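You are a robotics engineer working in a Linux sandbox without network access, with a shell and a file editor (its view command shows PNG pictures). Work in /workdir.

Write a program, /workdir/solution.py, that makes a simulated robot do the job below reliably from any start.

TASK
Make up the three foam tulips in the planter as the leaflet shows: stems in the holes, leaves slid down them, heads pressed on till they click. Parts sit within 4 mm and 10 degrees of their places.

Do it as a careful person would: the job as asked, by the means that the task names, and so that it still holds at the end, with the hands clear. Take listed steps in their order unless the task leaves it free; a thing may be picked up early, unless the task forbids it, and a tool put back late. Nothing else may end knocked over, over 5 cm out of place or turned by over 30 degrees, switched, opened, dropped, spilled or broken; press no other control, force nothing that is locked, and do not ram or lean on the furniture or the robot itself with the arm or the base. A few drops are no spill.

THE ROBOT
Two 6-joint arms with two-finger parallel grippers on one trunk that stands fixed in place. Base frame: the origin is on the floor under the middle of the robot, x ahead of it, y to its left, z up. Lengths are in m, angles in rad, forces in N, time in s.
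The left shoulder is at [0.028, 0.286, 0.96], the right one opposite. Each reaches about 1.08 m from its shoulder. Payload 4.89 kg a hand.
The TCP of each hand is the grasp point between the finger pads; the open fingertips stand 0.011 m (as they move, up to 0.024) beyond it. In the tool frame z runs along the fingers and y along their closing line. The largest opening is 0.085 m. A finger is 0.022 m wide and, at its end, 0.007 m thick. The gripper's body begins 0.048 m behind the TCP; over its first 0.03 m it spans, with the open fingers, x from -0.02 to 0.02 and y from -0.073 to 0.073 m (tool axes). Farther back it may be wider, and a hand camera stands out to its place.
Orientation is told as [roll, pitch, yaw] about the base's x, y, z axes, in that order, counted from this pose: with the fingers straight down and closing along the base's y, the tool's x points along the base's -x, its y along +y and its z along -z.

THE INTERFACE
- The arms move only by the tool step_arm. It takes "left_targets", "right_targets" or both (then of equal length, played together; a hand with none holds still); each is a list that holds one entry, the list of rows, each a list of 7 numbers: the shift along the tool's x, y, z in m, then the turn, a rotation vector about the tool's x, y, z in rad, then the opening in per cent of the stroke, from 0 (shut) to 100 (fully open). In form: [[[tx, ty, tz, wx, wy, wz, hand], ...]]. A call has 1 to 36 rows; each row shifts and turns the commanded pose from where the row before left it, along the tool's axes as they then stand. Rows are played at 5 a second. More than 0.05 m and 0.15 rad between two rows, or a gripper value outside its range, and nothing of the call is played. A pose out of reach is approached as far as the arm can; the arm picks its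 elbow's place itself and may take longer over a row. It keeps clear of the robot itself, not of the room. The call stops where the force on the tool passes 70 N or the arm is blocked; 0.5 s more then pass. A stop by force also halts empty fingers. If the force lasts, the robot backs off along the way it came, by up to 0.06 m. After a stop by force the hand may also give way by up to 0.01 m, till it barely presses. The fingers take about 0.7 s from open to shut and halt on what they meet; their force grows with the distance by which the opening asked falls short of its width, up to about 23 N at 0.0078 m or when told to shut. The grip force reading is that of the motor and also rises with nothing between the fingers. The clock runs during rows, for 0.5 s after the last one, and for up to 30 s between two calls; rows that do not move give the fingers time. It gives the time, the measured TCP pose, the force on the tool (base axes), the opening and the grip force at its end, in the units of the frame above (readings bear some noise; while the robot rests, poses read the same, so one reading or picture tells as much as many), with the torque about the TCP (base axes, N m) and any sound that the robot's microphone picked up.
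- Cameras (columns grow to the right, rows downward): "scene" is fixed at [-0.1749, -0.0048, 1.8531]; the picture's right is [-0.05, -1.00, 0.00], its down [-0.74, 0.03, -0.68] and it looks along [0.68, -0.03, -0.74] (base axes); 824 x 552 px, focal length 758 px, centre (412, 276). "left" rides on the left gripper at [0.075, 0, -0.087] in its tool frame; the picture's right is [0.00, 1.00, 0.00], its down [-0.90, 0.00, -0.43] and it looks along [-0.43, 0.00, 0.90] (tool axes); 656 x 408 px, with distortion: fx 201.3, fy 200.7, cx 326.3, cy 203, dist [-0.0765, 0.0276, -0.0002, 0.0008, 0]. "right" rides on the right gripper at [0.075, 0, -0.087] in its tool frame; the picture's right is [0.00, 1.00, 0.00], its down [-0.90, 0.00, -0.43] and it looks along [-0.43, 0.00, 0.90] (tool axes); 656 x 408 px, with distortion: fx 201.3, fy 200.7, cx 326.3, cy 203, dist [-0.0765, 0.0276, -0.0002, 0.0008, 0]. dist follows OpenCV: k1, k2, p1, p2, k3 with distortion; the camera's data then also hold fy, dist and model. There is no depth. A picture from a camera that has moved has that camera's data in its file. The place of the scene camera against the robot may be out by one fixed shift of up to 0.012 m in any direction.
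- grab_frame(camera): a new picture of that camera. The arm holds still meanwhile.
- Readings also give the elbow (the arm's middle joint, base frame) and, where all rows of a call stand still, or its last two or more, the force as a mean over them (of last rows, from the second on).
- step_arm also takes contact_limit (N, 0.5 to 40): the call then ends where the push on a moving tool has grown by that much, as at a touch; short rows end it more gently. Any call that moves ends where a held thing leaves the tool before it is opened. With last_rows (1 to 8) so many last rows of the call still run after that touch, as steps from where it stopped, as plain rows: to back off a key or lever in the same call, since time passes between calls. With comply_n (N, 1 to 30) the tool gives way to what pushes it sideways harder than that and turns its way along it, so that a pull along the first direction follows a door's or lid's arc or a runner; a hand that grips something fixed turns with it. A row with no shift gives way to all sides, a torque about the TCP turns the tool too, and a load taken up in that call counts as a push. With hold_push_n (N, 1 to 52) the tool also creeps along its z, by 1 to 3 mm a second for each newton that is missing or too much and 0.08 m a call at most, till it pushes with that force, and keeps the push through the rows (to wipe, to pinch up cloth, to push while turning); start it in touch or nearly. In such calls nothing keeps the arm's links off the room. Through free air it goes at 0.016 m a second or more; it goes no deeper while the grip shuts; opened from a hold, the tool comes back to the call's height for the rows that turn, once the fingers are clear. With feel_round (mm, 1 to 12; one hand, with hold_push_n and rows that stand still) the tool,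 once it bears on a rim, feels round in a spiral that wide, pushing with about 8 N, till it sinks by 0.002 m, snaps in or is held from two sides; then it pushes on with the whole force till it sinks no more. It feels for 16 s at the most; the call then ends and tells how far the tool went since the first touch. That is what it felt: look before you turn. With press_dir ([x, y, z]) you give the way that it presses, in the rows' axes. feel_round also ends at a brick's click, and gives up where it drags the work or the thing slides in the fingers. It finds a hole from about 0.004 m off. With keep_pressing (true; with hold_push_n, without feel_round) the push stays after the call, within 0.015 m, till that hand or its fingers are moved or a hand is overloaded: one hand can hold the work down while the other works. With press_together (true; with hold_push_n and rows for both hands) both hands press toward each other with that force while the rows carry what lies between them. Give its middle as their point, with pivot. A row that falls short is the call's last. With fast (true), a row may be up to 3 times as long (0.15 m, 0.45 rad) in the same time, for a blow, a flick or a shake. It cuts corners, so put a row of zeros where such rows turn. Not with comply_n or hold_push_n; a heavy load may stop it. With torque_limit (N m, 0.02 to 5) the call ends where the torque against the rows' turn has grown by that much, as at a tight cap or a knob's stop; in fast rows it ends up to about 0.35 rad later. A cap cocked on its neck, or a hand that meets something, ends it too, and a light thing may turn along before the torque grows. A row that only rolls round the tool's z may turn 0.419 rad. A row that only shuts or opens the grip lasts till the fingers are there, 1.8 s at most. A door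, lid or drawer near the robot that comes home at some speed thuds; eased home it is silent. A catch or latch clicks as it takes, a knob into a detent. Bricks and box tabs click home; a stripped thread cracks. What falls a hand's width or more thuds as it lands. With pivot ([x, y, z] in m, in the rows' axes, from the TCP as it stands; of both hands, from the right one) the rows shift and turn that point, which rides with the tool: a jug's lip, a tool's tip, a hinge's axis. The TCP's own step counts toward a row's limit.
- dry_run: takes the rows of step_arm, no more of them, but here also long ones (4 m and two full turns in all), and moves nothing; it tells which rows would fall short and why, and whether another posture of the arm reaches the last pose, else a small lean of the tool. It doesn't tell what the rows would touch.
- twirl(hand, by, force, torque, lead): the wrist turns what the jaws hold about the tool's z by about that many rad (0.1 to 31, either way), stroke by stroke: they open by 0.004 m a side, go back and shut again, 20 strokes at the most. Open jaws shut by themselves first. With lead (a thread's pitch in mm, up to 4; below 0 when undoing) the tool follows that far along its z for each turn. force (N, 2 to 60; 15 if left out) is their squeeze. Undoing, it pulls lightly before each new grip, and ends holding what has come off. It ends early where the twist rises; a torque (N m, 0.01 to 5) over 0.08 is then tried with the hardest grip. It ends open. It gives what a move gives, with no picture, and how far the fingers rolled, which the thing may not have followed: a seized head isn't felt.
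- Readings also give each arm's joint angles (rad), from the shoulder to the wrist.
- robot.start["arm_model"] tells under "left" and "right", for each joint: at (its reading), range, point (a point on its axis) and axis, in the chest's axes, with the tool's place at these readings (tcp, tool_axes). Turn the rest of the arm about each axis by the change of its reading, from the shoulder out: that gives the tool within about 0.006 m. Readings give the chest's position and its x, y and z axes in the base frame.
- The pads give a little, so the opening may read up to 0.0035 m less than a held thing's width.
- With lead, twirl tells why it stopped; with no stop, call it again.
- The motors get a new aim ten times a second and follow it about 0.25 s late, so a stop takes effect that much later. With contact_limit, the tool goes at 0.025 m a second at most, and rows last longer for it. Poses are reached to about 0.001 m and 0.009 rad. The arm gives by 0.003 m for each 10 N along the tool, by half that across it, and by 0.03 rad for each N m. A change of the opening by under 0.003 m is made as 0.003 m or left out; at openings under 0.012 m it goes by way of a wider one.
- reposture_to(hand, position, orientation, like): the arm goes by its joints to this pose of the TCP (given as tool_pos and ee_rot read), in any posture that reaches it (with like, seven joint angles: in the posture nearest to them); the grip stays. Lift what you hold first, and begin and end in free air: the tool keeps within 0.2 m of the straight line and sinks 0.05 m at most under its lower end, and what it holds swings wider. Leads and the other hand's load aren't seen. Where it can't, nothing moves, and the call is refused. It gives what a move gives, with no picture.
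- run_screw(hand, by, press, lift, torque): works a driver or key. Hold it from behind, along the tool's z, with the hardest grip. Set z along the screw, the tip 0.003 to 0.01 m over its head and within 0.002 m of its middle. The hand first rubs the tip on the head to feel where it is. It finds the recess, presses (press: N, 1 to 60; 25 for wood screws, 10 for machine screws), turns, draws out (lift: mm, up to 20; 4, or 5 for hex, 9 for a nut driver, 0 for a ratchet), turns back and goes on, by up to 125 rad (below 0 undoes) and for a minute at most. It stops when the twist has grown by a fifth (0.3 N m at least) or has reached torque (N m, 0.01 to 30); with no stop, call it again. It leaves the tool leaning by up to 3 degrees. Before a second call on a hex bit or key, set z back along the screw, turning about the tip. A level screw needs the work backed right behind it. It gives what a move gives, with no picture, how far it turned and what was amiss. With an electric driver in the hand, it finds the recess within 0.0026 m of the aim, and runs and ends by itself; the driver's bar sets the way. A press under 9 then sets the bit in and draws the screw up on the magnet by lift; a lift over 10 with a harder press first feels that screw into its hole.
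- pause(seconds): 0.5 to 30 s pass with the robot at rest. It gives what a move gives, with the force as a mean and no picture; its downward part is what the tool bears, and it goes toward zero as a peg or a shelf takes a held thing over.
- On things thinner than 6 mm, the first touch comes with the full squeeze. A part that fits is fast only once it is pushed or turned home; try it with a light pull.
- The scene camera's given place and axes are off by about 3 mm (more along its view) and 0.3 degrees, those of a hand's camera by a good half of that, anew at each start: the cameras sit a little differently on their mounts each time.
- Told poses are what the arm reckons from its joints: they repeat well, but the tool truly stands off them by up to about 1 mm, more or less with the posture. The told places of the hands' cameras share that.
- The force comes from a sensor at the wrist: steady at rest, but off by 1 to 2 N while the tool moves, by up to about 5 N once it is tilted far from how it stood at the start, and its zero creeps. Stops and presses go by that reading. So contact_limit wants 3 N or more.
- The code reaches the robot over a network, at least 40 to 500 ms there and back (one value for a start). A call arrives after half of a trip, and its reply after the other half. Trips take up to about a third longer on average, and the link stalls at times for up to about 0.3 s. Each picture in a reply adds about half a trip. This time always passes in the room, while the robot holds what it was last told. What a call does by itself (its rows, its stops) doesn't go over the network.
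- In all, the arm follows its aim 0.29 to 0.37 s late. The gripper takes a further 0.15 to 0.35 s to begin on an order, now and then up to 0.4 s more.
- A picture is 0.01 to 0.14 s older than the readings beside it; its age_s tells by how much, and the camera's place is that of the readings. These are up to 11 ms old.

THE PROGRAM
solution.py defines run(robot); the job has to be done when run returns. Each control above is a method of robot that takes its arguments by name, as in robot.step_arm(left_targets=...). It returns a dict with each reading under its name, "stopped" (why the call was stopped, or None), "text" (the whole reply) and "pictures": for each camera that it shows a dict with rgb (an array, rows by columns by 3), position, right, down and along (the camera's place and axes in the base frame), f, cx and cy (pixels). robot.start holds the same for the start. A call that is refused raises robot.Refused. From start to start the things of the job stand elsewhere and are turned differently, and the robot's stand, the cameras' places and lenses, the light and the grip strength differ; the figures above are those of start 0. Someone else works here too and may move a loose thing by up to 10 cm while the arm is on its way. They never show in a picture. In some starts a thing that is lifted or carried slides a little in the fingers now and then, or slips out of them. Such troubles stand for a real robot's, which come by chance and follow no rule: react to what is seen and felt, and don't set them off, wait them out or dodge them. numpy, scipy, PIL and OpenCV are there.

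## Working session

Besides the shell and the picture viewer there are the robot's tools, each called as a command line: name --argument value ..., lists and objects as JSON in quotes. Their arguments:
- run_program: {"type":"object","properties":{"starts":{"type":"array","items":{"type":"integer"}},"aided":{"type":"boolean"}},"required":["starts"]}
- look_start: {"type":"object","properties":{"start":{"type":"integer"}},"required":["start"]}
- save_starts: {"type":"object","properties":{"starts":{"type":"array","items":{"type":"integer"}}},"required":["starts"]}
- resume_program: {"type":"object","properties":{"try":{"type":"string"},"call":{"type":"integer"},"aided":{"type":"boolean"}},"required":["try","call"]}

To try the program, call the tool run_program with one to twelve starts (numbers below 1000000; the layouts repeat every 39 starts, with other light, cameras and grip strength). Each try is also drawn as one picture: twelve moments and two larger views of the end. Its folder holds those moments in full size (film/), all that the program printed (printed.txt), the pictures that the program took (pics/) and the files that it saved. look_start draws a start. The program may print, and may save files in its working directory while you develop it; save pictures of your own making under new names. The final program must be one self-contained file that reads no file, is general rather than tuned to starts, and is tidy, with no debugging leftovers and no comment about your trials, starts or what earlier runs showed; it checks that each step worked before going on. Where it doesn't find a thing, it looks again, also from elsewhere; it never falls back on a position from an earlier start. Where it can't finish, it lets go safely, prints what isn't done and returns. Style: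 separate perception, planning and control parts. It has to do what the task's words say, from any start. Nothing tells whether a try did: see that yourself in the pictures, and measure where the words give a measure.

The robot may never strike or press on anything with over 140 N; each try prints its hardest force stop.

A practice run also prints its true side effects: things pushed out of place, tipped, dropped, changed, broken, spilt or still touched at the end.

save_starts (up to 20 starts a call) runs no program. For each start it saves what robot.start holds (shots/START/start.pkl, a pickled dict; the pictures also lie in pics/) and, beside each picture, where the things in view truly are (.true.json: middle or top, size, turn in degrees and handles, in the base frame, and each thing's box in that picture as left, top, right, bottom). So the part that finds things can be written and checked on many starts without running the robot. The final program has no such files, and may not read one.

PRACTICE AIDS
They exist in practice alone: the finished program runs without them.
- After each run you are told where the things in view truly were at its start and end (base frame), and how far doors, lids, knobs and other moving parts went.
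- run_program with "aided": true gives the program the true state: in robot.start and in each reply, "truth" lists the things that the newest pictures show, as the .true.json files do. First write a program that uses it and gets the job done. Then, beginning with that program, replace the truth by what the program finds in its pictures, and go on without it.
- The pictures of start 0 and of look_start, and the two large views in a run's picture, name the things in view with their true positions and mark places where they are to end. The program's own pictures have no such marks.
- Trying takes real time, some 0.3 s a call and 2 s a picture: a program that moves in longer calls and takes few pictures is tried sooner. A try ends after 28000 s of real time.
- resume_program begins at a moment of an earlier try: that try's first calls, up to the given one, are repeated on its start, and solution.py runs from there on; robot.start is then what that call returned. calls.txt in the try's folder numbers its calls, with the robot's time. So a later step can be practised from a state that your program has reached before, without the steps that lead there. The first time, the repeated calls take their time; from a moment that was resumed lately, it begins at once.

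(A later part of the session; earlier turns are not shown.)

```bash
cd /workdir; cat src/3_perception.py
```

```text
# =============================================================================
# Perception
# =============================================================================

def band(value, low, high, soft):
    return ramp(value, low - soft, low) * ramp(value, high + soft, high)


# How well a pixel fits each colour, from 0 to 1. `red` and `blue` are the logarithms of R/G and B/G
# less those of the table top, and `light` is the brightness over that of the table top.
COLOURS = {
    'table': lambda red, blue, light: ramp(red - blue, 0.1, 0.04) * ramp(blue, -0.15, -0.08) * ramp(light, 0.35, 0.5),
    'soil': lambda red, blue, light: band(red, -0.14, 0.04, 0.07) * band(blue, -0.8, -0.48, 0.15),
    'green': lambda red, blue, light: ramp(red, -0.1, -0.2) * ramp(blue, -0.15, -0.35),
    'wood': lambda red, blue, light: band(red, 0.22, 0.55, 0.07) * band(blue, -0.6, -0.22, 0.07),
    'pink': lambda red, blue, light: ramp(red, 0.12, 0.2) * ramp(blue + 0.2 * red, -0.15, -0.08),
    'yellow': lambda red, blue, light: ramp(red, 0.02, 0.15) * ramp(blue, -0.6, -0.9),
    'white': lambda red, blue, light: (band(red, 0.04, 0.15, 0.06) * band(blue, -0.32, -0.1, 0.06)
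                                       * ramp(light, 0.2, 0.35)),
    'pale': lambda red, blue, light: (band(red, -0.07, 0.08, 0.06) * band(blue, -0.4, -0.14, 0.08)
                                      * ramp(light, 0.25, 0.5)),
}
LIGHT_COLOURS = ('table', 'white', 'pale')
CROSS = cv2.getStructuringElement(cv2.MORPH_CROSS, (3, 3))


class Camera:
    """What is learnt of one camera: how it truly sits on its mount, and its colour cast."""

    def __init__(self):
        self.seat = np.eye(4)
        self.cast = np.array([-0.05, 0.05])


class View:
    """One picture, freed of lens distortion. `own` lists what rides with the camera: the hand and its load."""

    def __init__(self, picture, camera, own=()):
        self.camera, self.own = camera, own
        self.told = told_pose(picture)
        self.focal = np.array([picture['f'], picture.get('fy', picture['f'])])
        self.centre = np.array([picture['cx'], picture['cy']])
        self.rgb = np.asarray(picture['rgb'], np.float32)
        self.size = self.rgb.shape[1::-1]
        self.inside = np.ones(self.rgb.shape[:2], np.float32)
        if picture.get('dist') is not None:
            lens = np.array([[self.focal[0], 0, self.centre[0]], [0, self.focal[1], self.centre[1]], [0, 0, 1]])
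            maps = cv2.initUndistortRectifyMap(lens, np.asarray(picture['dist'], float), None, lens, self.size,
                                               cv2.CV_32FC1)
            self.rgb = cv2.remap(self.rgb, *maps, cv2.INTER_CUBIC).clip(0, 255)
            self.inside = cv2.remap(self.inside, *maps, cv2.INTER_NEAREST)
        smooth = cv2.GaussianBlur(self.rgb, (0, 0), 0.6) + 6
        self.chroma = np.log(smooth[..., ::2] / smooth[..., 1:2])
        self.light = smooth.max(-1) / np.percentile(smooth[..., 1], 75)
        self.glare = ramp(smooth[..., 1], 238, 254)
        self.colour_maps = {}

    @property
    def place(self):
        return self.told @ self.camera.seat

    def project(self, points):
        """The pixels of points in the base frame; those behind the camera land far outside."""
        place = self.place
        local = (points - origin(place)) @ place[:3, :3]
        return local[..., :2] / np.maximum(local[..., 2:], 3 * MM) * self.focal + self.centre

    def rays(self, pixels):
        flat = (pixels - self.centre) / self.focal
        return np.concatenate([flat, np.ones_like(flat[..., :1])], -1) @ self.place[:3, :3].T

    def colour(self, name):
        key = (name, *self.camera.cast)
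        if key not in self.colour_maps:
            red, blue = np.moveaxis(self.chroma - self.camera.cast.astype(np.float32), -1, 0)
            fits = COLOURS[name](red, blue, self.light)
            if name in LIGHT_COLOURS:
                fits += (0.5 - fits) * self.glare
            self.colour_maps[key] = fits * self.inside
        return self.colour_maps[key]

    def cover(self, things):
        """1 where these things show in the picture, with a small margin."""
        mask = np.zeros(self.size[::-1], np.uint8)
        for thing in things:
            for corners in thing.shape.corners:
                points = apply(thing.place, corners)
                if ((points - origin(self.place)) @ axis(self.place)).max() > 25 * MM:
                    pixels = self.project(points).clip(-2e4, 2e4).round().astype(np.int32)
                    cv2.fillConvexPoly(mask, cv2.convexHull(pixels), 1)
        return cv2.dilate(mask, np.ones((3, 3))).astype(np.float32)

    def clear(self):
        """1 where the picture shows the room and not the own hand."""
        return self.inside * (1 - self.cover(self.own))

    def hides(self, points, things):
        """Which of the points lie behind the own hand or one of the things."""
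        eye = origin(self.place)
        rays = points - eye
        hidden = np.zeros(len(points), bool)
        for thing in [*things, *self.own]:
            nearest = np.clip(rays @ (thing.middle - eye) / (rays * rays).sum(1), 0, 1)[:, None] * rays + eye
            if len(points) and norm(nearest - thing.middle).min() < thing.shape.radius:
                local = inv(thing.place)
                hits = thing.shape.hits(apply(local, eye[None])[0], rays @ local[:3, :3].T)
                hidden |= ((hits > 0) & (hits < 0.995)).any(1)
        return hidden


def told_pose(picture):
    place = pose(picture['position'])
    place[:3, :3] = np.column_stack([picture['right'], picture['down'], picture['along']])
    return place


def sample(image, pixels):
    """The image's values at a 2-D array of pixels; 0 outside."""
    return cv2.remap(image, pixels.clip(-1e4, 1e4).astype(np.float32), None, cv2.INTER_LINEAR)


# --- Large things, found on maps of a level plane ------------------------------------------------

class Grid:
    """A level grid of points about a pose, onto which pictures are laid."""

    def __init__(self, place, reach, cell):
        self.place, self.cell = place, cell
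        self.half = round(reach / cell)
        steps = np.arange(-self.half, self.half + 1) * cell
        self.points = apply(place, np.stack([*np.meshgrid(steps, steps), np.zeros((len(steps),) * 2)], -1))

    def votes(self, views, colour, ignore=()):
        """For each view and cell: 1 if it has the colour, -1 if not, 0 if it is not seen."""
        votes = []
        for view in views:
            seen = view.clear * (1 - view.cover(ignore))
            votes.append(sample((2 * view.colour(colour) - 1) * seen, view.project(self.points)))
        return np.array(votes)

    def best_rectangle(self, evidence, size, border, turns):
        """The pose of the rectangle with most evidence in it and least around it, and its score."""
        inner, outer = [tuple(2 * round((side / 2 + more) / self.cell) + 1 for side in size) for more in (0, border)]
        best = (-np.inf, None)
        for turn in turns:
            matrix = cv2.getRotationMatrix2D((self.half, self.half), turn / DEG, 1)
            turned = cv2.warpAffine(evidence, matrix, evidence.shape)
            within, total = [cv2.boxFilter(turned, -1, k, normalize=False, borderType=cv2.BORDER_CONSTANT)
                             for k in (inner, outer)]
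            _, score, _, cell = cv2.minMaxLoc((2 * within - total) / np.prod(outer))
            if score > best[0]:
                best = (score, self.place @ spin(turn) @ pose([*(np.array(cell) - self.half) * self.cell, 0]))
        return best[1], best[0]


def find_planter(views, near, reach, ignore=()):
    """The planter's pose but for a half turn, from its soil, or None."""
    grid = Grid(pose([*near[:2], TABLE_TOP + SOIL_HEIGHT]), reach, 3 * MM)
    votes = grid.votes(views, 'soil', ignore)
    evidence = (votes.sum(0) / np.maximum(np.abs(votes).sum(0), min(len(views), 2)) + 0.6).astype(np.float32)
    place, score = grid.best_rectangle(evidence, (0.155, 0.065), 12 * MM, np.arange(0, 180, 3) * DEG)
    return (rise(-SOIL_HEIGHT) @ place, score)


def learn_cast(views, middle, reach):
    """Takes each camera's colour cast from the table top, the bluest wide surface about `middle`."""
    grid = Grid(pose([*middle[:2], TABLE_TOP]), reach, 4 * MM)
    for camera in {view.camera for view in views}:
        found = []
        for view in (view for view in views if view.camera is camera):
            pixels = view.project(grid.points)
            usable = sample(view.clear * band(view.light, 0.6, 3, 0.01) * (1 - view.glare), pixels) > 0.99
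            found.append(sample(cv2.blur(view.chroma, (3, 3)), pixels)[usable])
        found = np.vstack(found)
        if len(found) > 1500:
            blueness = found[:, 1] - found[:, 0]
            camera.cast = np.median(found[(blueness > np.percentile(blueness, 65)) & (found[:, 1] > -0.1)], axis=0)


def find_table(views, planter):
    """The pose of the table top, with y toward the wall behind it."""
    grid = Grid(pose([*origin(planter)[:2], TABLE_TOP]), 0.9, 6 * MM)
    votes = grid.votes(views, 'table')
    evidence = np.where(votes > 0, votes, 0.4 * votes).sum(0).clip(-0.5, 1)
    place, score = grid.best_rectangle(evidence, TABLE_SIZE, 50 * MM, np.arange(0, 180, 1) * DEG)
    return (place if place[:3, 1] @ origin(place) > 0 else place @ spin(np.pi)), score


def find_leaflet(views, table):
    """The leaflet's pose: it stands along the wall, where its panel best covers the table."""
    across, up = np.meshgrid(np.arange(-0.24, 0.241, 0.008), np.arange(-0.024, 0.12, 0.008))
    panel = (np.abs(across) < 0.21) & (up > 0)
    probes = np.stack([across, np.where(up > 0, up / 2, up), np.maximum(up, 0) * 0.866], -1).reshape(-1, 3)
    shifts = np.array([(x, y, 0) for x in np.arange(-0.26, 0.26, 0.005) for y in np.arange(-0.06, 0.07, 0.005)])
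    score = 0
    for view in views:
        seen = sample((view.colour('table') - 0.5) * view.clear, view.project(apply(table @ pose(shifts), probes)))
        score = score + seen @ np.where(panel.ravel(), -1, 1)
    return table @ pose(shifts[np.argmax(score)])


def find_holders(views, table, ignore):
    """The stem rack and the boards."""
    holders = []
    for name, shape, size, height in [('rack', RACK, (0.168, 0.056), 32 * MM)] + [('board', BOARD, (0.168, 0.07), 10 * MM)] * 2:
        grid = Grid(table @ rise(height), 0.52, 3 * MM)
        votes = grid.votes(views, 'wood', [*ignore, *holders])
        evidence = (votes.sum(0) / np.maximum(np.abs(votes).sum(0), 1) + 0.3).astype(np.float32)
        place, score = grid.best_rectangle(evidence, size, 6 * MM, np.arange(0, 180, 2) * DEG)
        holders.append(Thing(name, shape, rise(-height) @ place))
    return holders


# --- Exact poses, from outlines ------------------------------------------------------------------

def outline(view, shape, place, others):
    """Points on the shape's visible colour borders, their outward normals in the picture and their colours."""
    points, normals, pieces = [], [], []
    for piece, corners in enumerate(shape.corners):
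        corners = apply(place, corners)
        pixels = view.project(corners).clip(-2e3, 2e3)
        ring = cv2.convexHull(pixels.astype(np.float32), returnPoints=False).ravel()
        ring = np.append(ring, ring[0])
        sides = np.diff(pixels[ring], axis=0)
        lengths = np.append(0, np.cumsum(norm(sides)))
        marks = np.arange(0.7, lengths[-1], 1.5 + lengths[-1] / 150)
        side = sides[np.searchsorted(lengths, marks) - 1]
        points.append(np.column_stack([np.interp(marks, lengths, corners[ring, k]) for k in range(3)]))
        normals.append(side[:, ::-1] * (1, -1) / norm(side)[:, None])
        pieces.append(np.full(len(marks), piece))
    points, normals, pieces = map(np.concatenate, (points, normals, pieces))
    pixels, local, colours = view.project(points), inv(place), shape.colours[pieces]
    eye = apply(local, origin(view.place)[None])[0]
    keep = ((pixels > 4) & (pixels < np.subtract(view.size, 5))).all(1)
    for offset in (-0.3, 0.8):
        hits = shape.hits(eye, view.rays(pixels + offset * normals) @ local[:3, :3].T)
        same = np.isfinite(hits.min(1)) & (shape.colours[hits.argmin(1)] == colours)
        keep &= same if offset < 0 else ~same
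    keep[keep] = ~view.hides(points[keep], others)
    return points[keep], normals[keep], colours[keep]


def find_edges(view, pixels, normals, colours, reach):
    """For each outline point, how far along its normal the picture's edge lies, and how sure that is."""
    steps = np.arange(-2 * reach - 6, 2 * reach + 7) / 2
    lines = pixels[:, None] + steps[:, None] * normals[:, None]
    rgb = sample(view.rgb, lines)
    own = np.zeros(lines.shape[:2], np.float32)
    for colour in set(colours):
        own[colours == colour] = sample(view.colour(colour), lines[colours == colour])

    def shifted(values, by):
        return values[:, 6 + by:values.shape[1] - 6 + by]

    before, slope, after = [norm(shifted(rgb, k + 1) - shifted(rgb, k - 1)) for k in (-1, 0, 1)]
    within = np.maximum(shifted(own, -2), np.maximum(shifted(own, -3), shifted(own, -4)))
    beyond = (shifted(own, 3) + shifted(own, 5)) / 2
    contrast = slope / (shifted(rgb, 0).mean(-1) + 30)
    sure = contrast / (contrast + 0.06) * (0.15 + 0.85 * within) * (1 - 0.75 * beyond)
    sure *= (slope >= before) & (slope > after)
    best = np.arange(len(pixels)), np.argmax(sure / (1 + (steps[6:-6] / reach) ** 2), axis=1)
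    bend = np.maximum(2 * slope - before - after, 1e-6)[best]
    return steps[6:-6][best[1]] + np.clip((after - before)[best] / (4 * bend), -0.3, 0.3), sure[best]


def fit(shape, place, views, freedom, frame=None, others=(), reach=6):
    """Moves a pose till the shape's outline lies on the pictures' edges.

    `freedom` holds how far it may plausibly shift along and turn about the axes of `frame`, and `reach`
    how many pixels it may be out. Returns the pose and the share of its outline that was found.
    """
    frame = pose(origin(place)) if frame is None else frame
    freedom, change = np.asarray(freedom, float), np.zeros(6)
    for slack in (reach, reach * 0.7, max(reach / 3, 3), 3, 2, 2):
        now = frame @ pose(change[:3], change[3:]) @ inv(frame) @ place
        matrix, vector = np.eye(6), -change / freedom
        found, total = 0, 0
        for view in views:
            points, normals, colours = outline(view, shape, now, others)
            if len(points) < 6:
                continue
            pixels = view.project(points)
            miss, sure = find_edges(view, pixels, normals, colours, int(np.ceil(slack)))
            moves = [np.broadcast_to(a, points.shape) for a in frame[:3, :3].T]
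            moves += [np.cross(a, points - origin(frame)) for a in frame[:3, :3].T]
            slopes = np.column_stack([((view.project(points + 1e-5 * move) - pixels) * normals).sum(1) * 1e5
< truncated lines 288-295 >
...blur, 2.5, 1.5)).sum()
            total += len(points)
        change += np.linalg.solve(matrix, vector) * freedom
    return frame @ pose(change[:3], change[3:]) @ inv(frame) @ place, found / (total + 8)


# --- The planter ---------------------------------------------------------------------------------

def hole_pose(planter, hole):
    """The mouth of a hole, counted from 0 to 2."""
    return planter @ pose([(hole - 1) * HOLE_SPACING, 0, SOIL_HEIGHT])


def find_hole(view, mouth, others):
    """The middle of the dark spot of an empty hole near the pose `mouth`, or None."""
    grid = Grid(mouth @ rise(-2 * MM), 12 * MM, 0.3 * MM)
    pixels = view.project(grid.points)
    if sample(view.clear, pixels).min() < 0.5 or view.hides(origin(mouth @ rise(4 * MM))[None], others)[0]:
        return None
    green = sample(view.rgb[..., 1], pixels)
    dark = 1 - green / max(np.median(green), 1)
    smooth = cv2.GaussianBlur(dark, (0, 0), 5)
    _, depth, _, cell = cv2.minMaxLoc(smooth)
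    spot = grid.points[cell[::-1]]
    for _ in range(3):
        weight = ramp(dark, 0.4 * depth, 0.8 * depth) * (norm(grid.points - spot) < 5.5 * MM)
        spot = np.tensordot(weight, grid.points, 2) / weight.sum() if weight.any() else spot
    radius = np.sqrt(weight.sum() / np.pi) * grid.cell
    return spot if depth > 0.3 and 2 * MM < radius < 5 * MM and norm(spot - origin(mouth)) < 9 * MM else None


def fit_planter(views, planter, others):
    return fit(SOIL, planter, views, [8 * MM, 8 * MM, 1e-5, 1e-5, 1e-5, 0.1], others=others)


def calibrate(views, planter, marks):
    """Finds how a hand's camera sits from marks on the planter, and returns the planter's pose.

    `marks` holds (view, point in the planter's frame, pixel where it shows).
    """
    camera = views[0].camera
    spread = np.array([2 * MM] * 3 + [0.2 * DEG] * 3 + [20 * MM, 20 * MM, 0.5 * MM, 0.1])

    def unpack(values):
        values = values * spread
        camera.seat = pose(values[:3], values[3:6])
        return planter @ pose(values[6:9], values[9] * Z)

    def misfit(values):
        place = unpack(values)
        return np.concatenate([(view.project(apply(place, point[None])[0]) - pixel) / 0.3
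                               for view, point, pixel in marks] + [values])

    return unpack(least_squares(misfit, np.zeros(10), loss='soft_l1').x)


def hole_marks(views, planter, others):
    """Where each hole shows: by its dark spot, or by the soil's outline once a stem stands in the planter."""
    marks = []
    for view in views:
        here, quality = fit_planter([view], planter, others)
        for hole in range(3):
            if any(other.name == 'stem' for other in others):
                spot = origin(hole_pose(here @ rise(-2 * MM), hole)) if quality > 0.6 else None
            else:
                spot = find_hole(view, hole_pose(here, hole), others)
            if spot is not None:
                marks.append((view, origin(hole_pose(rise(-2 * MM), hole)), view.project(spot)))
    return marks


def print_on_side(views, planter, others):
    """How much red print shows on the planter's front side, or None if no view shows that side well."""
    along, up = np.meshgrid(np.arange(-0.065, 0.065, 0.001), np.arange(0.012, 0.048, 0.001))
    side = apply(planter, np.stack([along, np.full_like(along, -0.0375), up], -1))
    best, amount = 500, None
    for view in views:
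        pixels = view.project(side)
        seen = sample(view.clear * (1 - view.cover(others)), pixels) > 0.99
        corners = pixels[[0, 0, -1, -1], [0, -1, -1, 0]].astype(np.float32)
        area = cv2.contourArea(corners) * seen.mean()
        if (origin(view.place) - side[0, 0]) @ planter[:3, 1] < 0 and seen.mean() > 0.4 and area > best:
            red = sample(view.chroma[..., 0], pixels)
            best, amount = area, np.percentile((red - cv2.blur(red, (21, 1)))[seen], 92)
    return amount


# --- Loose parts ---------------------------------------------------------------------------------

@functools.cache
def probes(shape):
    """Points spread through a part's body, by colour."""
    rng = np.random.default_rng(0)
    found = {}
    for colour in dict.fromkeys(shape.colours):
        hulls = [hull for hull, own in zip(shape.hulls, shape.colours) if own == colour]
        areas = np.array([hull.area for hull in hulls])
        points = []
        for hull in rng.choice(hulls, 400, p=areas / areas.sum()):
            corners = hull.points[rng.choice(len(hull.points), 3, replace=False)]
            points.append(0.85 * rng.dirichlet([0.5] * 3) @ corners + 0.15 * hull.points.mean(0))
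        points, chosen = np.array(points), [0]
        while len(chosen) < 6 + 30 * areas.sum() / sum(hull.area for hull in shape.hulls):
            chosen.append(np.argmax(norm(points[:, None] - points[chosen]).min(1)))
        found[colour] = points[chosen]
    return found


class Search:
    """Looks for one kind of part in a set of views, leaving aside what the `known` things explain."""

    def __init__(self, shape, views, known, table):
        self.shape, self.views, self.table = shape, views, table
        self.rng = np.random.default_rng(0)
        self.probes = probes(shape)
        self.main = max(self.probes, key=lambda colour: len(self.probes[colour]))
        self.leave_aside(known)

    def leave_aside(self, known):
        self.maps = [self._evidence(view, known) for view in self.views]

    def _evidence(self, view, known):
        """For each colour a map: above 0 where the part may show, below 0 where it cannot, else 0."""
        alike = [thing for thing in known if {'cream', self.main} & set(thing.shape.colours)]
        telling = view.clear * (1 - view.cover(alike))
        if self.main != 'green':
            telling *= cv2.erode(view.cover([self.table]), np.ones((7, 7)))
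        bare = 1 - view.cover(known)
        maps = {}
        for colour in self.probes:
            # A small piece may be hidden by the main one, whose colour is thus no evidence against it.
            fits = 2 * np.maximum(cv2.dilate(view.colour(colour), CROSS), 0.5 * view.colour(self.main)) - 1
            maps[colour] = fits * telling * np.where(fits > 0, 1, bare)
        return maps

    def votes(self, places):
        """The evidence at each probe in each view, as an array of poses by views by probes."""
        return np.concatenate([np.stack([sample(maps[colour], view.project(apply(places, points)))
                                         for view, maps in zip(self.views, self.maps)], 1)
                               for colour, points in self.probes.items()], 2)

    def score(self, places):
        return self.votes(places).mean(2).sum(1)

    def support(self, place):
        """The share of the evidence that speaks for a pose."""
        votes = self.votes(place[None])
        return votes.clip(0).sum() / (np.abs(votes).sum() + 5)

    def guesses(self, turns, heights):
        """Poses with these turns and heights of the lowest point, each put under a pixel of the part's colour."""
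        points = self.probes[self.main]
        seeds = [(origin(view.place), view.rays(np.argwhere(maps[self.main] > 0.4)[:, ::-1]))
                 for view, maps in zip(self.views, self.maps)]
        eyes = np.concatenate([np.tile(eye, (len(rays), 1)) for eye, rays in seeds])
        rays = np.concatenate([rays for _, rays in seeds])
        eyes, rays = eyes[rays[:, 2] < -0.2], rays[rays[:, 2] < -0.2]
        if not len(rays):
            return turns[:0]
        pick = self.rng.choice(len(rays), len(turns))
        probe = np.einsum('nij,nj->ni', turns[:, :3, :3], self.rng.choice(points, len(turns)))
        foot = heights - (turns[:, 2, :3] @ np.vstack(self.shape.corners).T).min(1)
        hit = eyes[pick] + rays[pick] * ((foot + probe[:, 2] - eyes[pick, 2]) / rays[pick, 2])[:, None]
        return pose(hit - probe) @ turns

    def improve(self, places, freedom):
        """Shakes each pose about its middle, ever more gently, keeping what scores better."""
        middle = pose(self.shape.middle)
        for scale in (1, 1, 0.7, 0.5, 0.35, 0.25):
            change = self.rng.normal(size=(len(places), 40, 6)) * freedom * scale
            change[:, 0] = 0
            centres = pose(origin(places @ middle))[:, None]
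            tries = centres @ pose(change[..., :3], change[..., 3:]) @ inv(centres) @ places[:, None]
            scores = self.score(tries.reshape(-1, 4, 4)).reshape(len(places), -1)
            places = tries[np.arange(len(places)), scores.argmax(1)]
        return places, scores.max(1)

    def candidates(self, allowed):
        """The best poses, standing or lying, whose middles pass the test `allowed`."""
        count, rng, found = 12000, self.rng, []
        yaws, rolls = spin(rng.uniform(0, 2 * np.pi, count)), spin(rng.normal(90, 35, count) * DEG)
        for turns, heights, freedom in (
                (yaws, rng.uniform(0, 12 * MM, count), [3 * MM, 3 * MM, 3 * MM, 0, 0, 0.3]),
                (yaws @ lean(rng.normal(88, 12, count) * DEG) @ rolls, rng.exponential(8 * MM, count),
                 [3 * MM, 3 * MM, 3 * MM, 0.15, 0.15, 0.15])):
            places = self.guesses(turns, TABLE_TOP + heights)
            places = places[allowed(origin(places @ pose(self.shape.middle)))]
            if len(places):
                places = places[np.argsort(-self.score(places))]
                places, scores = self.improve(self._spread(places[:600], 12 * MM, 30), np.array(freedom))
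                found += list(self._spread(places[np.argsort(-scores)], 25 * MM, 4))
        return found

    def _spread(self, places, apart, most):
        feet, kept = origin(places), []
        for i, foot in enumerate(feet):
            if len(kept) < most and all(norm(foot - feet[k]) > apart for k in kept):
                kept.append(i)
        return places[kept]


def settle(shape, place, views, others):
    """The exact pose of a loose part that is near `place`, and the share of its outline found."""
    if tilt(place) > 12 * DEG:
        frame = pose(origin(place @ pose(shape.middle)))
        place, quality = fit(shape, place, views, [8 * MM, 8 * MM, 4 * MM, 0.2, 0.2, 0.3], frame, others)
        if tilt(place) > 20 * DEG:
            return place, quality
    upright = at(origin(place), spin(heading(place)))
    return fit(shape, upright, views, [8 * MM, 8 * MM, 4 * MM, 1 * DEG, 1 * DEG, 0.3], others=others)


def fit_loose(view, part, others):
    """The pose of a loose part from a close view of where it was, and the share of its outline found."""
    turn = 8 * DEG if part.name == 'leaf' or tilt(part.place) > 25 * DEG else 1e-5
    freedom = [4 * MM, 4 * MM, 0.5 * MM, 1 * DEG, 1 * DEG, turn]
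    return fit(part.shape, part.place, [view], freedom, pose(part.middle), others, reach=8)


def is_possible(part, others):
    """Whether a part rests on something and lies within nothing."""
    cloud = part.cloud
    gaps = {other: other.shape.distance(apply(inv(other.place), cloud)) for other in others}
    borne = any(gap.min() < 4 * MM for other, gap in gaps.items() if other.name not in PARTS)
    within = any((gap < (2 if other.name in PARTS else -1) * MM).mean() > 0.3 for other, gap in gaps.items())
    lowest = cloud[:, 2].min() - TABLE_TOP
    return lowest > -5 * MM and (lowest < 5 * MM or borne) and not within


def find_parts(name, views, known, table, allowed, most):
    """Up to `most` parts of one kind on the table, leaving aside the `known` things. Doubtful ones come last."""
    shape, found, fits = PARTS[name], [], []
    search = Search(shape, views, known, table)
    for least in (0.6, 0.6, 0.6, 0.5, 0.38):
        if len(found) < most:
            fits += [settle(shape, place, views, known + found)
                     for place in search.candidates(allowed) if search.support(place) > 0.5]
        while len(found) < most:
            fits = [entry for entry in fits if is_possible(Thing(name, shape, entry[0]), known + found)]
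            ratings = [quality * search.support(place) for place, quality in fits]
            if max(ratings, default=0) < least:
                break
            found.append(Thing(name, shape, fits[np.argmax(ratings)][0]))
            log('  cand', name, least, max(ratings), found[-1]) #DEBUG
            search.leave_aside(known + found)
    return found


def presence(view, thing, others):
    """The share of a thing that shows in its own colours where it is believed to be; None if it is hardly in view."""
    colours, points = list(probes(thing.shape)), max(probes(thing.shape).values(), key=len)
    if thing.shape is PLANTER:
        colours, points = ['soil'], SOIL.cloud[::12] * (0.9, 0.8, 1)
    points = apply(thing.place, points)
    pixels = view.project(points)[None]
    seen = (sample(view.clear, pixels)[0] > 0.99) & (norm(points - origin(view.place)) < 0.45)
    seen[seen] = ~view.hides(points[seen], others)
    if seen.mean() < 0.3:
        return None
    fits = cv2.dilate(np.max([view.colour(colour) for colour in colours], axis=0), np.ones((5, 5)))
    return (sample(fits, pixels)[0][seen] > 0.5).mean()


# --- Parts in the hand and in the planter --------------------------------------------------------

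def fit_held(view, part):
    """The pose of a part in the fingers, and the share of its outline found.

    One picture says little of how far away the part is, so that is kept unless it fits far better slid down.
    """
    if part.name == 'stem':
        pivot = part.place @ rise(apply(inv(part.place), origin(view.own[0].place)[None])[0, 2])
        return fit(part.shape, part.place, [view], [0.4 * MM, 0.4 * MM, 0.1 * MM, 1.5 * DEG, 1.5 * DEG, 1e-5], pivot, reach=8)
    play, fits = 4 * DEG if part.name == 'leaf' else 1 * DEG, []
    for slide in np.arange(0, 25, 4) * MM:
        start = rise(-slide) @ part.place
        frame = pose(origin(start), Rotation.align_vectors([origin(start) - origin(view.place)], [Z])[0].as_rotvec())
        place, quality = fit(part.shape, start, [view], [2 * MM, 2 * MM, 0.1 * MM, play, play, play], frame, reach=8)
        fits.append((quality - norm(origin(place) - origin(start)) / (25 * MM) - 0.08 * (slide > 0), place, quality))
    return max(fits, key=first)[1:]


def fit_planted(views, part, mouth, others):
    """The pose of a part in the planter: a stem leans a little in its hole, and a leaf turns and slides on it."""
    if part.name != 'leaf':
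        freedom = [0.5 * MM, 0.5 * MM, 0.4 * MM, 2 * DEG, 2 * DEG, 1e-5]
        return fit(part.shape, part.place, views, freedom, mouth @ rise(-18 * MM), others, reach=8)
    freedom, best = [0.7 * MM, 0.7 * MM, 2 * MM, 1 * DEG, 1 * DEG, 10 * DEG], (None, -1)
    for turn in np.array([0, -12, 12, -25, 25, -40, 40, -55, 55, -72, 72, 90]) * DEG:
        if best[1] < 0.78:
            best = max(best, fit(part.shape, part.place @ spin(turn), views, freedom, mouth, others, reach=8),
                       key=lambda entry: entry[1])
    return best
```

```bash
cd /workdir; cat src/4_planning.py
```

```text
# =============================================================================
# Planning
# =============================================================================

ROOMY = 20 * MM          # clearances are not measured beyond this
STANDOFF = 70 * MM       # how far before a grasp the hand stops for a last look
HOVER = 25 * MM          # how far over its socket a part is lined up
SLIP = 20 * MM           # how far a load may have slid down unnoticed
EYE = np.array([75, 0, -87]) * MM
PINCH_POINT = np.array([25, 0, 67]) * MM    # where a blade is pinched to turn a leaf
PINCH_GAP, PINCH_OPENING = 15 * MM, 36 * MM
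TRUNK = Shape([('robot', box((-170, 180), (-560, 560), (0, 810))), ('robot', box((-140, -40), (-40, 40), (0, 1900)))])


# For each kind of part: the heights over its foot at which it may be held for fitting, and its width there.
GRIPS = {'stem': ((116 * MM, 100 * MM), 6 * MM), 'leaf': ((25 * MM, 31 * MM, 14 * MM), 19 * MM),
         **dict.fromkeys(HEADS, ((35 * MM,), 34.5 * MM))}


def is_lying(place):
    return tilt(place) > 25 * DEG


def opening_for(width):
    """The opening with which the fingers come to a thing of this width and leave it."""
    return np.clip(width + 12 * MM, 24 * MM, STROKE)


def squeeze_for(name, width):
    """The opening to ask for so as to hold a part firmly. The heads are soft and give a good deal."""
    squeeze = width - (13 * MM if name in HEADS else 6.5 * MM)
    return squeeze * (squeeze > 5 * MM)


@dataclass
class Grasp:
    cost: float
    part: Thing
    tool: np.ndarray
    width: float

    @property
    def standoff(self):
        return self.tool @ rise(-STANDOFF)

    @property
    def load(self):
        return Load(self.part.name, self.part.shape, inv(self.tool) @ self.part.place, self.width)


@dataclass(eq=False)
class Load(Thing):
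    """A part in the fingers. Its place is counted in the tool frame."""
    width: float
    sure: bool = True

    @property
    def release(self):
        """The opening that lets it go: a leaf held across its blades has to fall through between the fingers."""
        return 70 * MM if self.name == 'leaf' and abs(self.place[1, 0]) > 0.5 else opening_for(self.width)


class Bench:
    """Where everything is believed to be."""

    def __init__(self, table, leaflet, planter):
        self.table = Thing('table', TABLE, table)
        self.leaflet = Thing('leaflet', LEAFLET, leaflet)
        self.planter = Thing('planter', PLANTER, planter)
        self.holders, self.loose = [], []
        self.fitted = {}
        self.surveyed = self.planter_lost = False

    def things(self, but=()):
        every = [self.leaflet, self.planter, *self.holders, *self.loose, *self.fitted.values()]
        return [thing for thing in every if thing not in but]

    def move_planter(self, place):
        for part in self.fitted.values():
            part.place = place @ inv(self.planter.place) @ part.place
        self.planter.place = place

    def on_table(self, points):
        return (np.abs(apply(inv(self.table.place), points)[:, :2]) < np.array(TABLE_SIZE) / 2).all(1)

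    def wanted(self, name):
        """The holes that still lack a part of this kind."""
        return [hole for kind, hole in STEPS if kind == name and (name, hole) not in self.fitted]

    def open_holes(self, name):
        return [hole for hole in self.wanted(name) if name == 'stem' or ('stem', hole) in self.fitted]

    def seat(self, name, hole):
        """Where a part belongs."""
        mouth = hole_pose(self.planter.place, hole)
        if name == 'leaf':
            return mouth @ spin(LEAF_TURN)
        return mouth @ rise(-HOLE_DEPTHS[hole] + (0 if name == 'stem' else STEM_LENGTH - HEAD_SOCKET))

    def error(self, part, hole):
        """How far the middle of a fitted part is from where it belongs, and by how much it is turned."""
        seat = Thing(part.name, part.shape, self.seat(part.name, hole))
        return norm(part.middle - seat.middle), wrap(heading(part.place) - heading(seat.place), np.pi)

    def socket(self, name, hole):
        """The pose at which a part's foot enters, and how far in it is to be brought."""
        if name == 'stem':
            return hole_pose(self.planter.place, hole), HOLE_DEPTHS[hole]
        tip = origin(self.fitted['stem', hole].place @ rise(STEM_LENGTH))
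        return at(tip, self.seat(name, hole)), 28 * MM if name == 'leaf' else HEAD_SOCKET


class ArmModel:
    """One arm's joints and links."""

    def __init__(self, start, side):
        model = start['arm_model'][side]
        chest, tool = pose(start['chest position']), pose(model['tcp'])
        chest[:3, :3], tool[:3, :3] = np.transpose(start['chest axes']), np.transpose(model['tool_axes'])
        self.used = norm(model['axis']) > 0.5
        self.rest, self.limits = np.array(model['at'])[self.used], np.array(model['range'])[self.used]
        self.points = apply(chest, np.array(model['point'])[self.used])
        self.axes = (np.array(model['axis']) @ chest[:3, :3].T)[self.used]
        self.axes /= norm(self.axes)[:, None]
        self.tool = chest @ tool
        base, shoulder, elbow, wrist, knuckle, flange = self.points
        centre = flange + self.axes[5] * ((knuckle - flange) @ self.axes[5])
        links = [(0, base - 0.12 * Z, base, 2, 0.08), (1, shoulder, elbow + shoulder - base, 6, 0.075),
                 (2, elbow, wrist, 6, 0.062), (3, wrist, knuckle, 3, 0.062), (4, knuckle, centre, 2, 0.066)]
        self.ball_links = np.concatenate([[link] * count for link, _, _, count, _ in links])
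        self.ball_points = np.concatenate([np.linspace(a, b, count) for _, a, b, count, _ in links])
        self.ball_radii = np.concatenate([[radius] * count for _, _, _, count, radius in links])
        self.parked = np.array([-np.sign(base[1]) * 100 * DEG, -0.25, 0.9, 0.65, np.pi / 2, 0])

    def motions(self, joints):
        moves = pose(self.points, self.axes * (joints - self.rest)[..., None]) @ pose(-self.points)
        for j in range(1, 6):
            moves[:, j] = moves[:, j - 1] @ moves[:, j]
        return moves

    def tools(self, joints):
        return self.motions(joints)[:, 5] @ self.tool

    def balls(self, joints):
        """The middles of the balls that stand for the links."""
        moves = self.motions(joints)[:, self.ball_links]
        return np.einsum('nbij,bj->nbi', moves[..., :3, :3], self.ball_points) + origin(moves)

    def solve(self, tools, joints=None):
        """Joint angles for tool poses, elbow up, and the strain of each posture (inf if out of reach)."""
        fresh = joints is None
        if fresh:
            out = origin(tools) - 0.24 * axis(tools) - self.points[0]
            joints = np.tile([0, 0.3, 1.5, 1.8, np.pi / 2, 0], (len(tools), 1))
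            joints[:, 0] = np.arctan2(out[:, 1], out[:, 0])
            twist = inv(self.tools(joints)) @ tools
            joints[:, 5] = np.arctan2(twist[:, 1, 0] - twist[:, 0, 1], twist[:, 0, 0] + twist[:, 1, 1])
        for _ in range(18 if fresh else 10):
            moves = self.motions(joints)
            now = moves[:, 5] @ self.tool
            axes = np.einsum('njab,jb->nja', moves[..., :3, :3], self.axes)
            points = np.einsum('njab,jb->nja', moves[..., :3, :3], self.points) + origin(moves)
            error = np.hstack([origin(tools) - origin(now), 0.3 * turn_of(tools @ inv(now))])
            slopes = np.concatenate([np.cross(axes, origin(now)[:, None] - points), 0.3 * axes], 2)
            step = np.linalg.solve(slopes @ slopes.transpose(0, 2, 1) + 3e-4 * np.eye(6), slopes @ error[..., None])[..., 0]
            joints = joints + step / np.maximum(1, 2 * np.abs(step).max(1, keepdims=True))
            joints[:, 2] = joints[:, 2].clip(0.2)
        if fresh:
            joints[:, 5] = wrap(joints[:, 5])
        slack = np.minimum(joints - self.limits[:, 0], self.limits[:, 1] - joints).min(1)
        strain = 3 * (ramp(joints[:, 2], 0.8, 0.25) + ramp(np.sin(joints[:, 4]), 0.6, 0.25) + ramp(slack, 0.35, 0.05))
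        reached = (norm(error) < 1 * MM) & (slack > 0.04) & (np.sin(joints[:, 4]) > 0.2)
        return joints, np.where(reached, strain, np.inf)


class Planner:
    """Finds poses and routes for one arm that keep clear of the bench, the wall and the rest of the robot."""

    def __init__(self, arm, other, bench):
        self.arm, self.other, self.bench, self.model = arm, other, bench, arm.model

    def clearance(self, tools, joints, gap, close=(), gone=(), load=None):
        """The room that is left about the hand, the arm and the load at each pose.

        The hand is meant to come near to the things in `close`, and those in `gone` will not be there.
        """
        bench, hand, radii = self.bench, gripper(gap), self.model.ball_radii
        corners, balls = apply(tools, np.vstack(hand.corners)), self.model.balls(joints)
        floor = TABLE_TOP - 8 * MM if bench.surveyed else TABLE_TOP + 0.16
        room = [corners[..., 2].min(1) - floor, (balls[:, 8:, 2] - radii[8:]).min(1) - TABLE_TOP - 20 * MM]
        for direction, bound in ((1, TABLE_SIZE[1] / 2 - 35 * MM), (0, TABLE_SIZE[0] / 2 + 0.1)):
            along = inv(bench.table.place)[direction]
            room += [bound - along[3] - (corners @ along[:3]).max(1), bound - along[3] - (balls @ along[:3] + radii).max(1)]
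        room.append(TRUNK.distance(corners.reshape(-1, 3)).reshape(len(tools), -1).min(1) - 10 * MM)
        room.append((TRUNK.distance(balls[:, 8:].reshape(-1, 3)).reshape(len(tools), -1) - radii[8:]).min(1))

        others = np.vstack([self.other.model.balls(self.other.joints[None])[0], apply(self.other.tool, np.outer([-0.03, -0.12], Z))])
        other_radii = np.append(radii, [0.085, 0.105]) + 20 * MM
        room.append((norm(balls[:, :, None] - others) - radii[:, None] - other_radii).min((1, 2)))

        things = [*bench.things([*close, *gone]), *close]
        clouds = [thing.cloud for thing in things]
        points, counts = np.vstack(clouds), [len(cloud) for cloud in clouds]
        margins = np.repeat([8 * MM * (thing is bench.leaflet) for thing in things], counts)
        scales = np.concatenate([np.repeat([4 if thing in close else 1 for thing in things], counts), np.ones(len(others) + 12)])
        tree = cKDTree(points)
        room.append((tree.query(balls, distance_upper_bound=0.15)[0] - radii).min(1) - 10 * MM)
        if load is not None:
            carried = apply(tools @ load.place, load.shape.cloud[::3])
            carried = np.hstack([carried, carried - SLIP * Z])
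            room += [tree.query(carried, distance_upper_bound=ROOMY)[0].min(1), carried[..., 2].min(1) - floor]
        room = np.minimum(np.min(room, axis=0), ROOMY)

        bounds = np.vstack(hand.corners)
        low, high = bounds.min(0) - ROOMY, bounds.max(0) + ROOMY
        for i in np.flatnonzero(room > 0):
            local = apply(inv(tools[i]), np.vstack([points, others, balls[i, :12]]))
            size = np.concatenate([margins, other_radii, radii[:12]])
            near = ((local > low - size[:, None]) & (local < high + size[:, None])).all(1)
            if near.any():
                room[i] = min(room[i], ((hand.distance(local[near]) - size[near]) * scales[near]).min())
        return room

    def rate(self, tools, stages, close=(), gone=()):
        """The cost of working at each tool pose. A stage is (shift in the base frame, way back along the tool, gap)."""
        joints, cost = self.model.solve(tools)
        cost += 0.15 * np.abs(joints - self.arm.joints)[:, 5]
        room = np.full(len(tools), ROOMY)
        for shift, back, gap in stages:
            live = np.flatnonzero(np.isfinite(cost) & (room > 0))
            if len(live):
                moved = pose(shift) @ tools[live] @ rise(-back)
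                there, strain = self.model.solve(moved, joints[live])
                cost[live] += np.where(np.isfinite(strain), 0, np.inf)
                room[live] = np.minimum(room[live], self.clearance(moved, there, gap, close, gone))
        return np.where(room > 0, cost + 12 * ramp(room, 11 * MM, 0) ** 2, np.inf)

    def rate_grasps(self, part, tools, width):
        """The cost of coming to a part at each tool pose, and of lifting it."""
        opening = opening_for(width)
        stages = [(0 * Z, back * MM, opening) for back in (0, 15, 35, 70)] + [(up * MM * Z, 0, opening) for up in (25, 60)]
        return self.rate(tools, stages, [part])

    def grasps(self, part):
        """The grasps in which a part can go on to be fitted, grouped by how it then sits in the hand."""
        (heights, width), lying = GRIPS[part.name], is_lying(part.place)
        frame = part.place
        if part.name == 'leaf':
            turns = np.array([0, 180, 90, 270, 75, 105, 255, 285][:8 if lying else 2]) * DEG
        else:
            turns = np.arange(0, 360, 15) * DEG
            frame = frame @ spin(np.arctan2(-frame[2, 1], -frame[2, 0]) if lying else 0)
        slants = np.array([40, 50, 60, 70, 80] if lying else [0, 15, 30, 45, 55]) * DEG
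        turn, slant, height = np.array(list(itertools.product(turns, slants, heights))).T
        inset = np.where(slant > 35 * DEG, 9 * MM, 17 * MM)
        tips = off_table(frame @ rise(height) @ spin(turn) @ lean(-slant) @ DOWN @ rise(inset), opening_for(width))

        spine = apply(inv(tips) @ frame @ rise(height), np.outer(np.arange(-20, 20) * MM, Z))
        bite = on_pads(spine).sum(1) * MM
        keep = (bite > 7 * MM) & (tilt(tips @ DOWN) < 58 * DEG) & (np.abs(tips[:, 2, 1]) < 0.35)
        if part.name == 'leaf':
            keep &= (height < 20 * MM) == (slant > 35 * DEG)
        tools, groups = tips @ rise(-fingertip(squeeze_for(part.name, width))), {}
        cost = (slant / (20 * DEG) + 2 * ramp(bite, 16 * MM, 6 * MM) + 5 * np.abs(tools[:, 2, 1])
                + 0.3 * (height != heights[0]) + np.where(keep, 0, np.inf))
        if keep.any():
            cost[keep] += self.rate_grasps(part, tools[keep], width)
        for i in np.argsort(cost)[:np.isfinite(cost).sum()]:
            groups.setdefault((slant[i], height[i], round(turn[i] / DEG) % 180 * (part.name == 'leaf')),
                              Grasp(cost[i], part, tools[i], width))
        return list(groups.values())

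    def holds(self, part):
        """Grasps at any spot and any way round, which do for carrying a part to another place."""
        cloud = part.cloud
        spots = np.vstack([part.middle, apply(part.place, max(probes(part.shape).values(), key=len)[:10])])
        turn, slant, spot = np.array(list(itertools.product(range(0, 360, 15), (0, 20, 40), range(len(spots))))).T
        tips = pose(spots[spot]) @ spin(heading(part.place) + turn * DEG) @ lean(-slant * DEG) @ DOWN @ rise(12 * MM)
        tips, widths, cost = off_table(tips, 0), np.zeros(len(tips)), np.full(len(tips), np.inf)
        for i, local in enumerate(apply(inv(tips), cloud)):
            held, wider = local[on_pads(local, -2 * MM)], local[on_pads(local, 2 * MM)]
            if len(held) > 10:
                low, high = held[:, 1].min(), held[:, 1].max()
                near, far = held[held[:, 1] < low + 1.2 * MM, ::2], held[held[:, 1] > high - 1.2 * MM, ::2]
                skew = norm(near[:, None] - far).min() / (high - low + 1 * MM)
                if skew < 0.3 and np.ptp(wider[:, 1]) < min(high - low + 2 * MM, STROKE - 10 * MM):
                    tips[i], widths[i] = tips[i] @ pose((low + high) / 2 * Y), high - low
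                    lever = norm((origin(tips[i] @ rise(-12 * MM)) - part.middle)[:2])
                    cost[i] = 3 + 5 * skew + slant[i] / 20 + lever / (8 * MM)
        tools, classes = tips @ rise(-fingertip(squeeze_for(part.name, widths))), np.ceil(widths / (4 * MM)) * 4 * MM
        for width in np.unique(classes[np.isfinite(cost)]):
            chosen = np.isfinite(cost) & (classes == width)
            cost[chosen] += self.rate_grasps(part, tools[chosen], width)
        return [Grasp(cost[i], part, tools[i], widths[i]) for i in np.flatnonzero(np.isfinite(cost))]

    def placing(self, load, gone=()):
        """The best hole for a load and the best turn about it, as (cost, hole, turn)."""
        best = (np.inf, None, None)
        turns = np.arange(0, 360, 180 if load.name == 'leaf' else 15) * DEG
        for hole in self.bench.open_holes(load.name):
            socket, depth = self.bench.socket(load.name, hole)
            stages = ([(0 * Z, back * MM, load.release) for back in (0, 20, 50)]
                      + [(up * Z, 0, load.width) for up in (depth, depth + HOVER)])
            close = [self.bench.fitted['stem', hole]] if load.name != 'stem' else []
            cost = self.rate(socket @ rise(-depth) @ spin(turns) @ inv(load.place), stages, close, gone)
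            if cost.min() < best[0] - 0.5:
                best = (cost.min(), hole, turns[cost.argmin()])
        return best

    def plan(self, part):
        """The best grasp for bringing a part to its place, as (cost, grasp); the cost is inf if there is none."""
        best = (np.inf, None)
        for grasp in self.grasps(part):
            if grasp.cost < best[0] - 0.5:
                cost = grasp.cost + self.placing(grasp.load, [part])[0]
                if cost < best[0] and self.route(grasp.standoff):
                    best = (cost, grasp)
        return best

    def resting_places(self, load):
        """Poses of the load on free parts of the table, best first: standing if it can be, else as it hangs."""
        bench, hanging = self.bench, self.arm.tool @ load.place
        spots = apply(bench.table.place, box(np.arange(-0.4, 0.41, 0.02), np.arange(-0.15, 0.14, 0.02), [0]))
        room = cKDTree(np.vstack([thing.cloud for thing in bench.things()])[:, :2]).query(spots[:, :2])[0]
        cost = 8 * ramp(room, 0.11, 0.03) + 4 * norm(spots - origin(bench.planter.place))
        chosen = []
        for i in np.argsort(cost):
            if len(chosen) < 10 and room[i] > 0.04 and all(norm(spots[i] - spots[k]) > 0.05 for k in chosen):
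                chosen.append(i)
        attitudes = [np.eye(4)] + [hanging] * bool(is_lying(hanging))
        stages = [(0 * Z, back * MM, opening_for(load.width)) for back in (0, 30, 70)] + [(60 * MM * Z, 0, load.width)]
        found = []
        for attitude, i in itertools.product(attitudes, chosen):
            places = spin(np.arange(0, 360, 20) * DEG) @ at(-apply(at(0 * Z, attitude), load.shape.middle[None])[0], attitude)
            places = pose(spots[i]) @ rise(-apply(places[0], load.shape.cloud)[:, 2].min()) @ places
            tools = places @ inv(load.place)
            costs = cost[i] + self.rate(tools, stages) + 8 * ramp(tilt(tools @ DOWN), 45 * DEG, 80 * DEG)
            found.append((costs.min() + 3 * ((attitude is hanging) != (load.name == 'stem')), places[costs.argmin()]))
        return [place for total, place in sorted(found, key=first) if np.isfinite(total)]

    def pinch(self, leaf, turn):
        """A tool pose whose fingers, as they close round a blade of a fitted leaf, turn the leaf by `turn`."""
        side, slant, flip = np.array(list(itertools.product((0, 180), (0, 15, 30, 45), (0, 180)))).T * DEG
        tools = (leaf.place @ spin(turn + side) @ pose(PINCH_POINT) @ lean(slant) @ spin(flip) @ DOWN
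                 @ rise(3 * MM - fingertip(PINCH_GAP)))
        stages = [(0 * Z, back * MM, gap) for back in (0, 20, 50) for gap in (PINCH_GAP, PINCH_OPENING)]
        cost = self.rate(tools, stages, gone=[leaf]) + slant / (30 * DEG)
        return tools[cost.argmin()] if np.isfinite(cost.min()) else None

    def thumb(self, head):
        """A tool pose whose shut fingertips stand on a fitted head."""
        tools = pose(origin(head.place @ rise(HEAD_HEIGHT))) @ spin(np.arange(0, 360, 15) * DEG) @ DOWN @ rise(-fingertip(0))
        cost = self.rate(tools, [(up * MM * Z, 0, 0) for up in (-4, 50)], gone=[head])
        return tools[cost.argmin()] if np.isfinite(cost.min()) else None

    def viewpoints(self, target, distance, toward, facing=None):
        """Tool poses whose camera looks at `target` about in the direction `toward`, best first."""
        turn, slant, far = np.array(list(itertools.product(np.arange(0, 360, 15) * DEG, np.arange(-15, 50, 10) * DEG,
                                                           (1, 1.25)))).T
        sight = np.array([-0.25, 0, 0.968])
        tools = pose(target) @ spin(turn) @ lean(-slant) @ DOWN @ pose(-EYE - np.outer(distance * far, sight))
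        cost = np.arccos((tools[:, :3, :3] @ sight @ toward / norm(toward)).clip(-1, 1)) / (8 * DEG) + 6 * (far - 1)
        if facing is not None:
            cost += np.abs(wrap(turn - facing)) / (25 * DEG)
        cost += self.rate(tools, [(0 * Z, 0, self.arm.gap), (0 * Z, -20 * MM, self.arm.gap)])
        return [tools[i] for i in np.argsort(cost)[:5] if np.isfinite(cost[i])]

    def route(self, goal, joints=None):
        """Legs of tool poses that lead to `goal`: up, across and down. None if there is no way."""
        start, now, load = self.arm.tool, self.arm.joints, self.arm.load
        last = self.model.solve(goal[None])[0][0] if joints is None else joints
        ends = np.array([start, goal])
        need = min(12 * MM, self.clearance(ends, np.array([now, last]), self.arm.gap, load=load).min() - 2 * MM)
        levels = TABLE_TOP + np.array([0, 15, 19, 23, 27, 31, 35, 40, 48]) / 100
        inward = (self.model.points[0] - origin(ends)) * (1, 1, 0)
        for wide, level, straight in itertools.product(dict.fromkeys([12 * MM, need]), levels, (True, False)):
            lifts = (level - ends[:, 2, 3]).clip(0)
            raised = rise(lifts) @ ends
            too_far = ~np.isfinite(self.model.solve(raised, np.array([now, last]))[1])
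            raised = pose(0.6 * inward * (lifts * too_far)[:, None]) @ raised
            (begin, end), strain = self.model.solve(raised, np.array([now, last]))
            if not np.isfinite(strain[lifts > 0]).all():
                continue
            count = int(max(norm(origin(raised[1]) - origin(raised[0])) / 0.02, np.abs(end - begin).max() / 0.07)) + 2
            seeds = np.linspace(begin, end, count)
            across = self.model.tools(seeds)
            if straight:
                across = at(np.linspace(*origin(raised), count), across)
            across[[0, -1]] = raised
            up, down = between(start, raised[0], 8), between(raised[1], goal, 8)
            path = np.concatenate([up, across, down])
            seeds = np.concatenate([np.linspace(now, begin, 8), seeds, np.linspace(end, last, 8)])
            found, strain = self.model.solve(path, seeds)
            if np.isfinite(strain[9:-9]).all() and np.abs(np.diff(found, axis=0)).max() < 0.3:
                room = self.clearance(path, found, self.arm.gap, load=load)
                if room.min() > need and room[8:-8].min() > wide:
                    return [up, across, down]
        return None


def on_pads(points, margin=0):
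    """Which points, counted from the middle of the fingertips, lie between the pads."""
    return (np.abs(points[..., 0]) < 11 * MM + margin) & (np.abs(points[..., 2] + PAD_LENGTH / 2) < PAD_LENGTH / 2 + margin)


def off_table(tips, opening):
    """Raises poses of the middle of the fingertips till the fingers are clear of the table."""
    corners = box((-11 * MM, 11 * MM), np.array([-1, 1]) * (opening / 2 + 7 * MM), [0])
    return rise((TABLE_TOP + 1 * MM - apply(tips, corners)[..., 2].min(1)).clip(0)) @ tips
```

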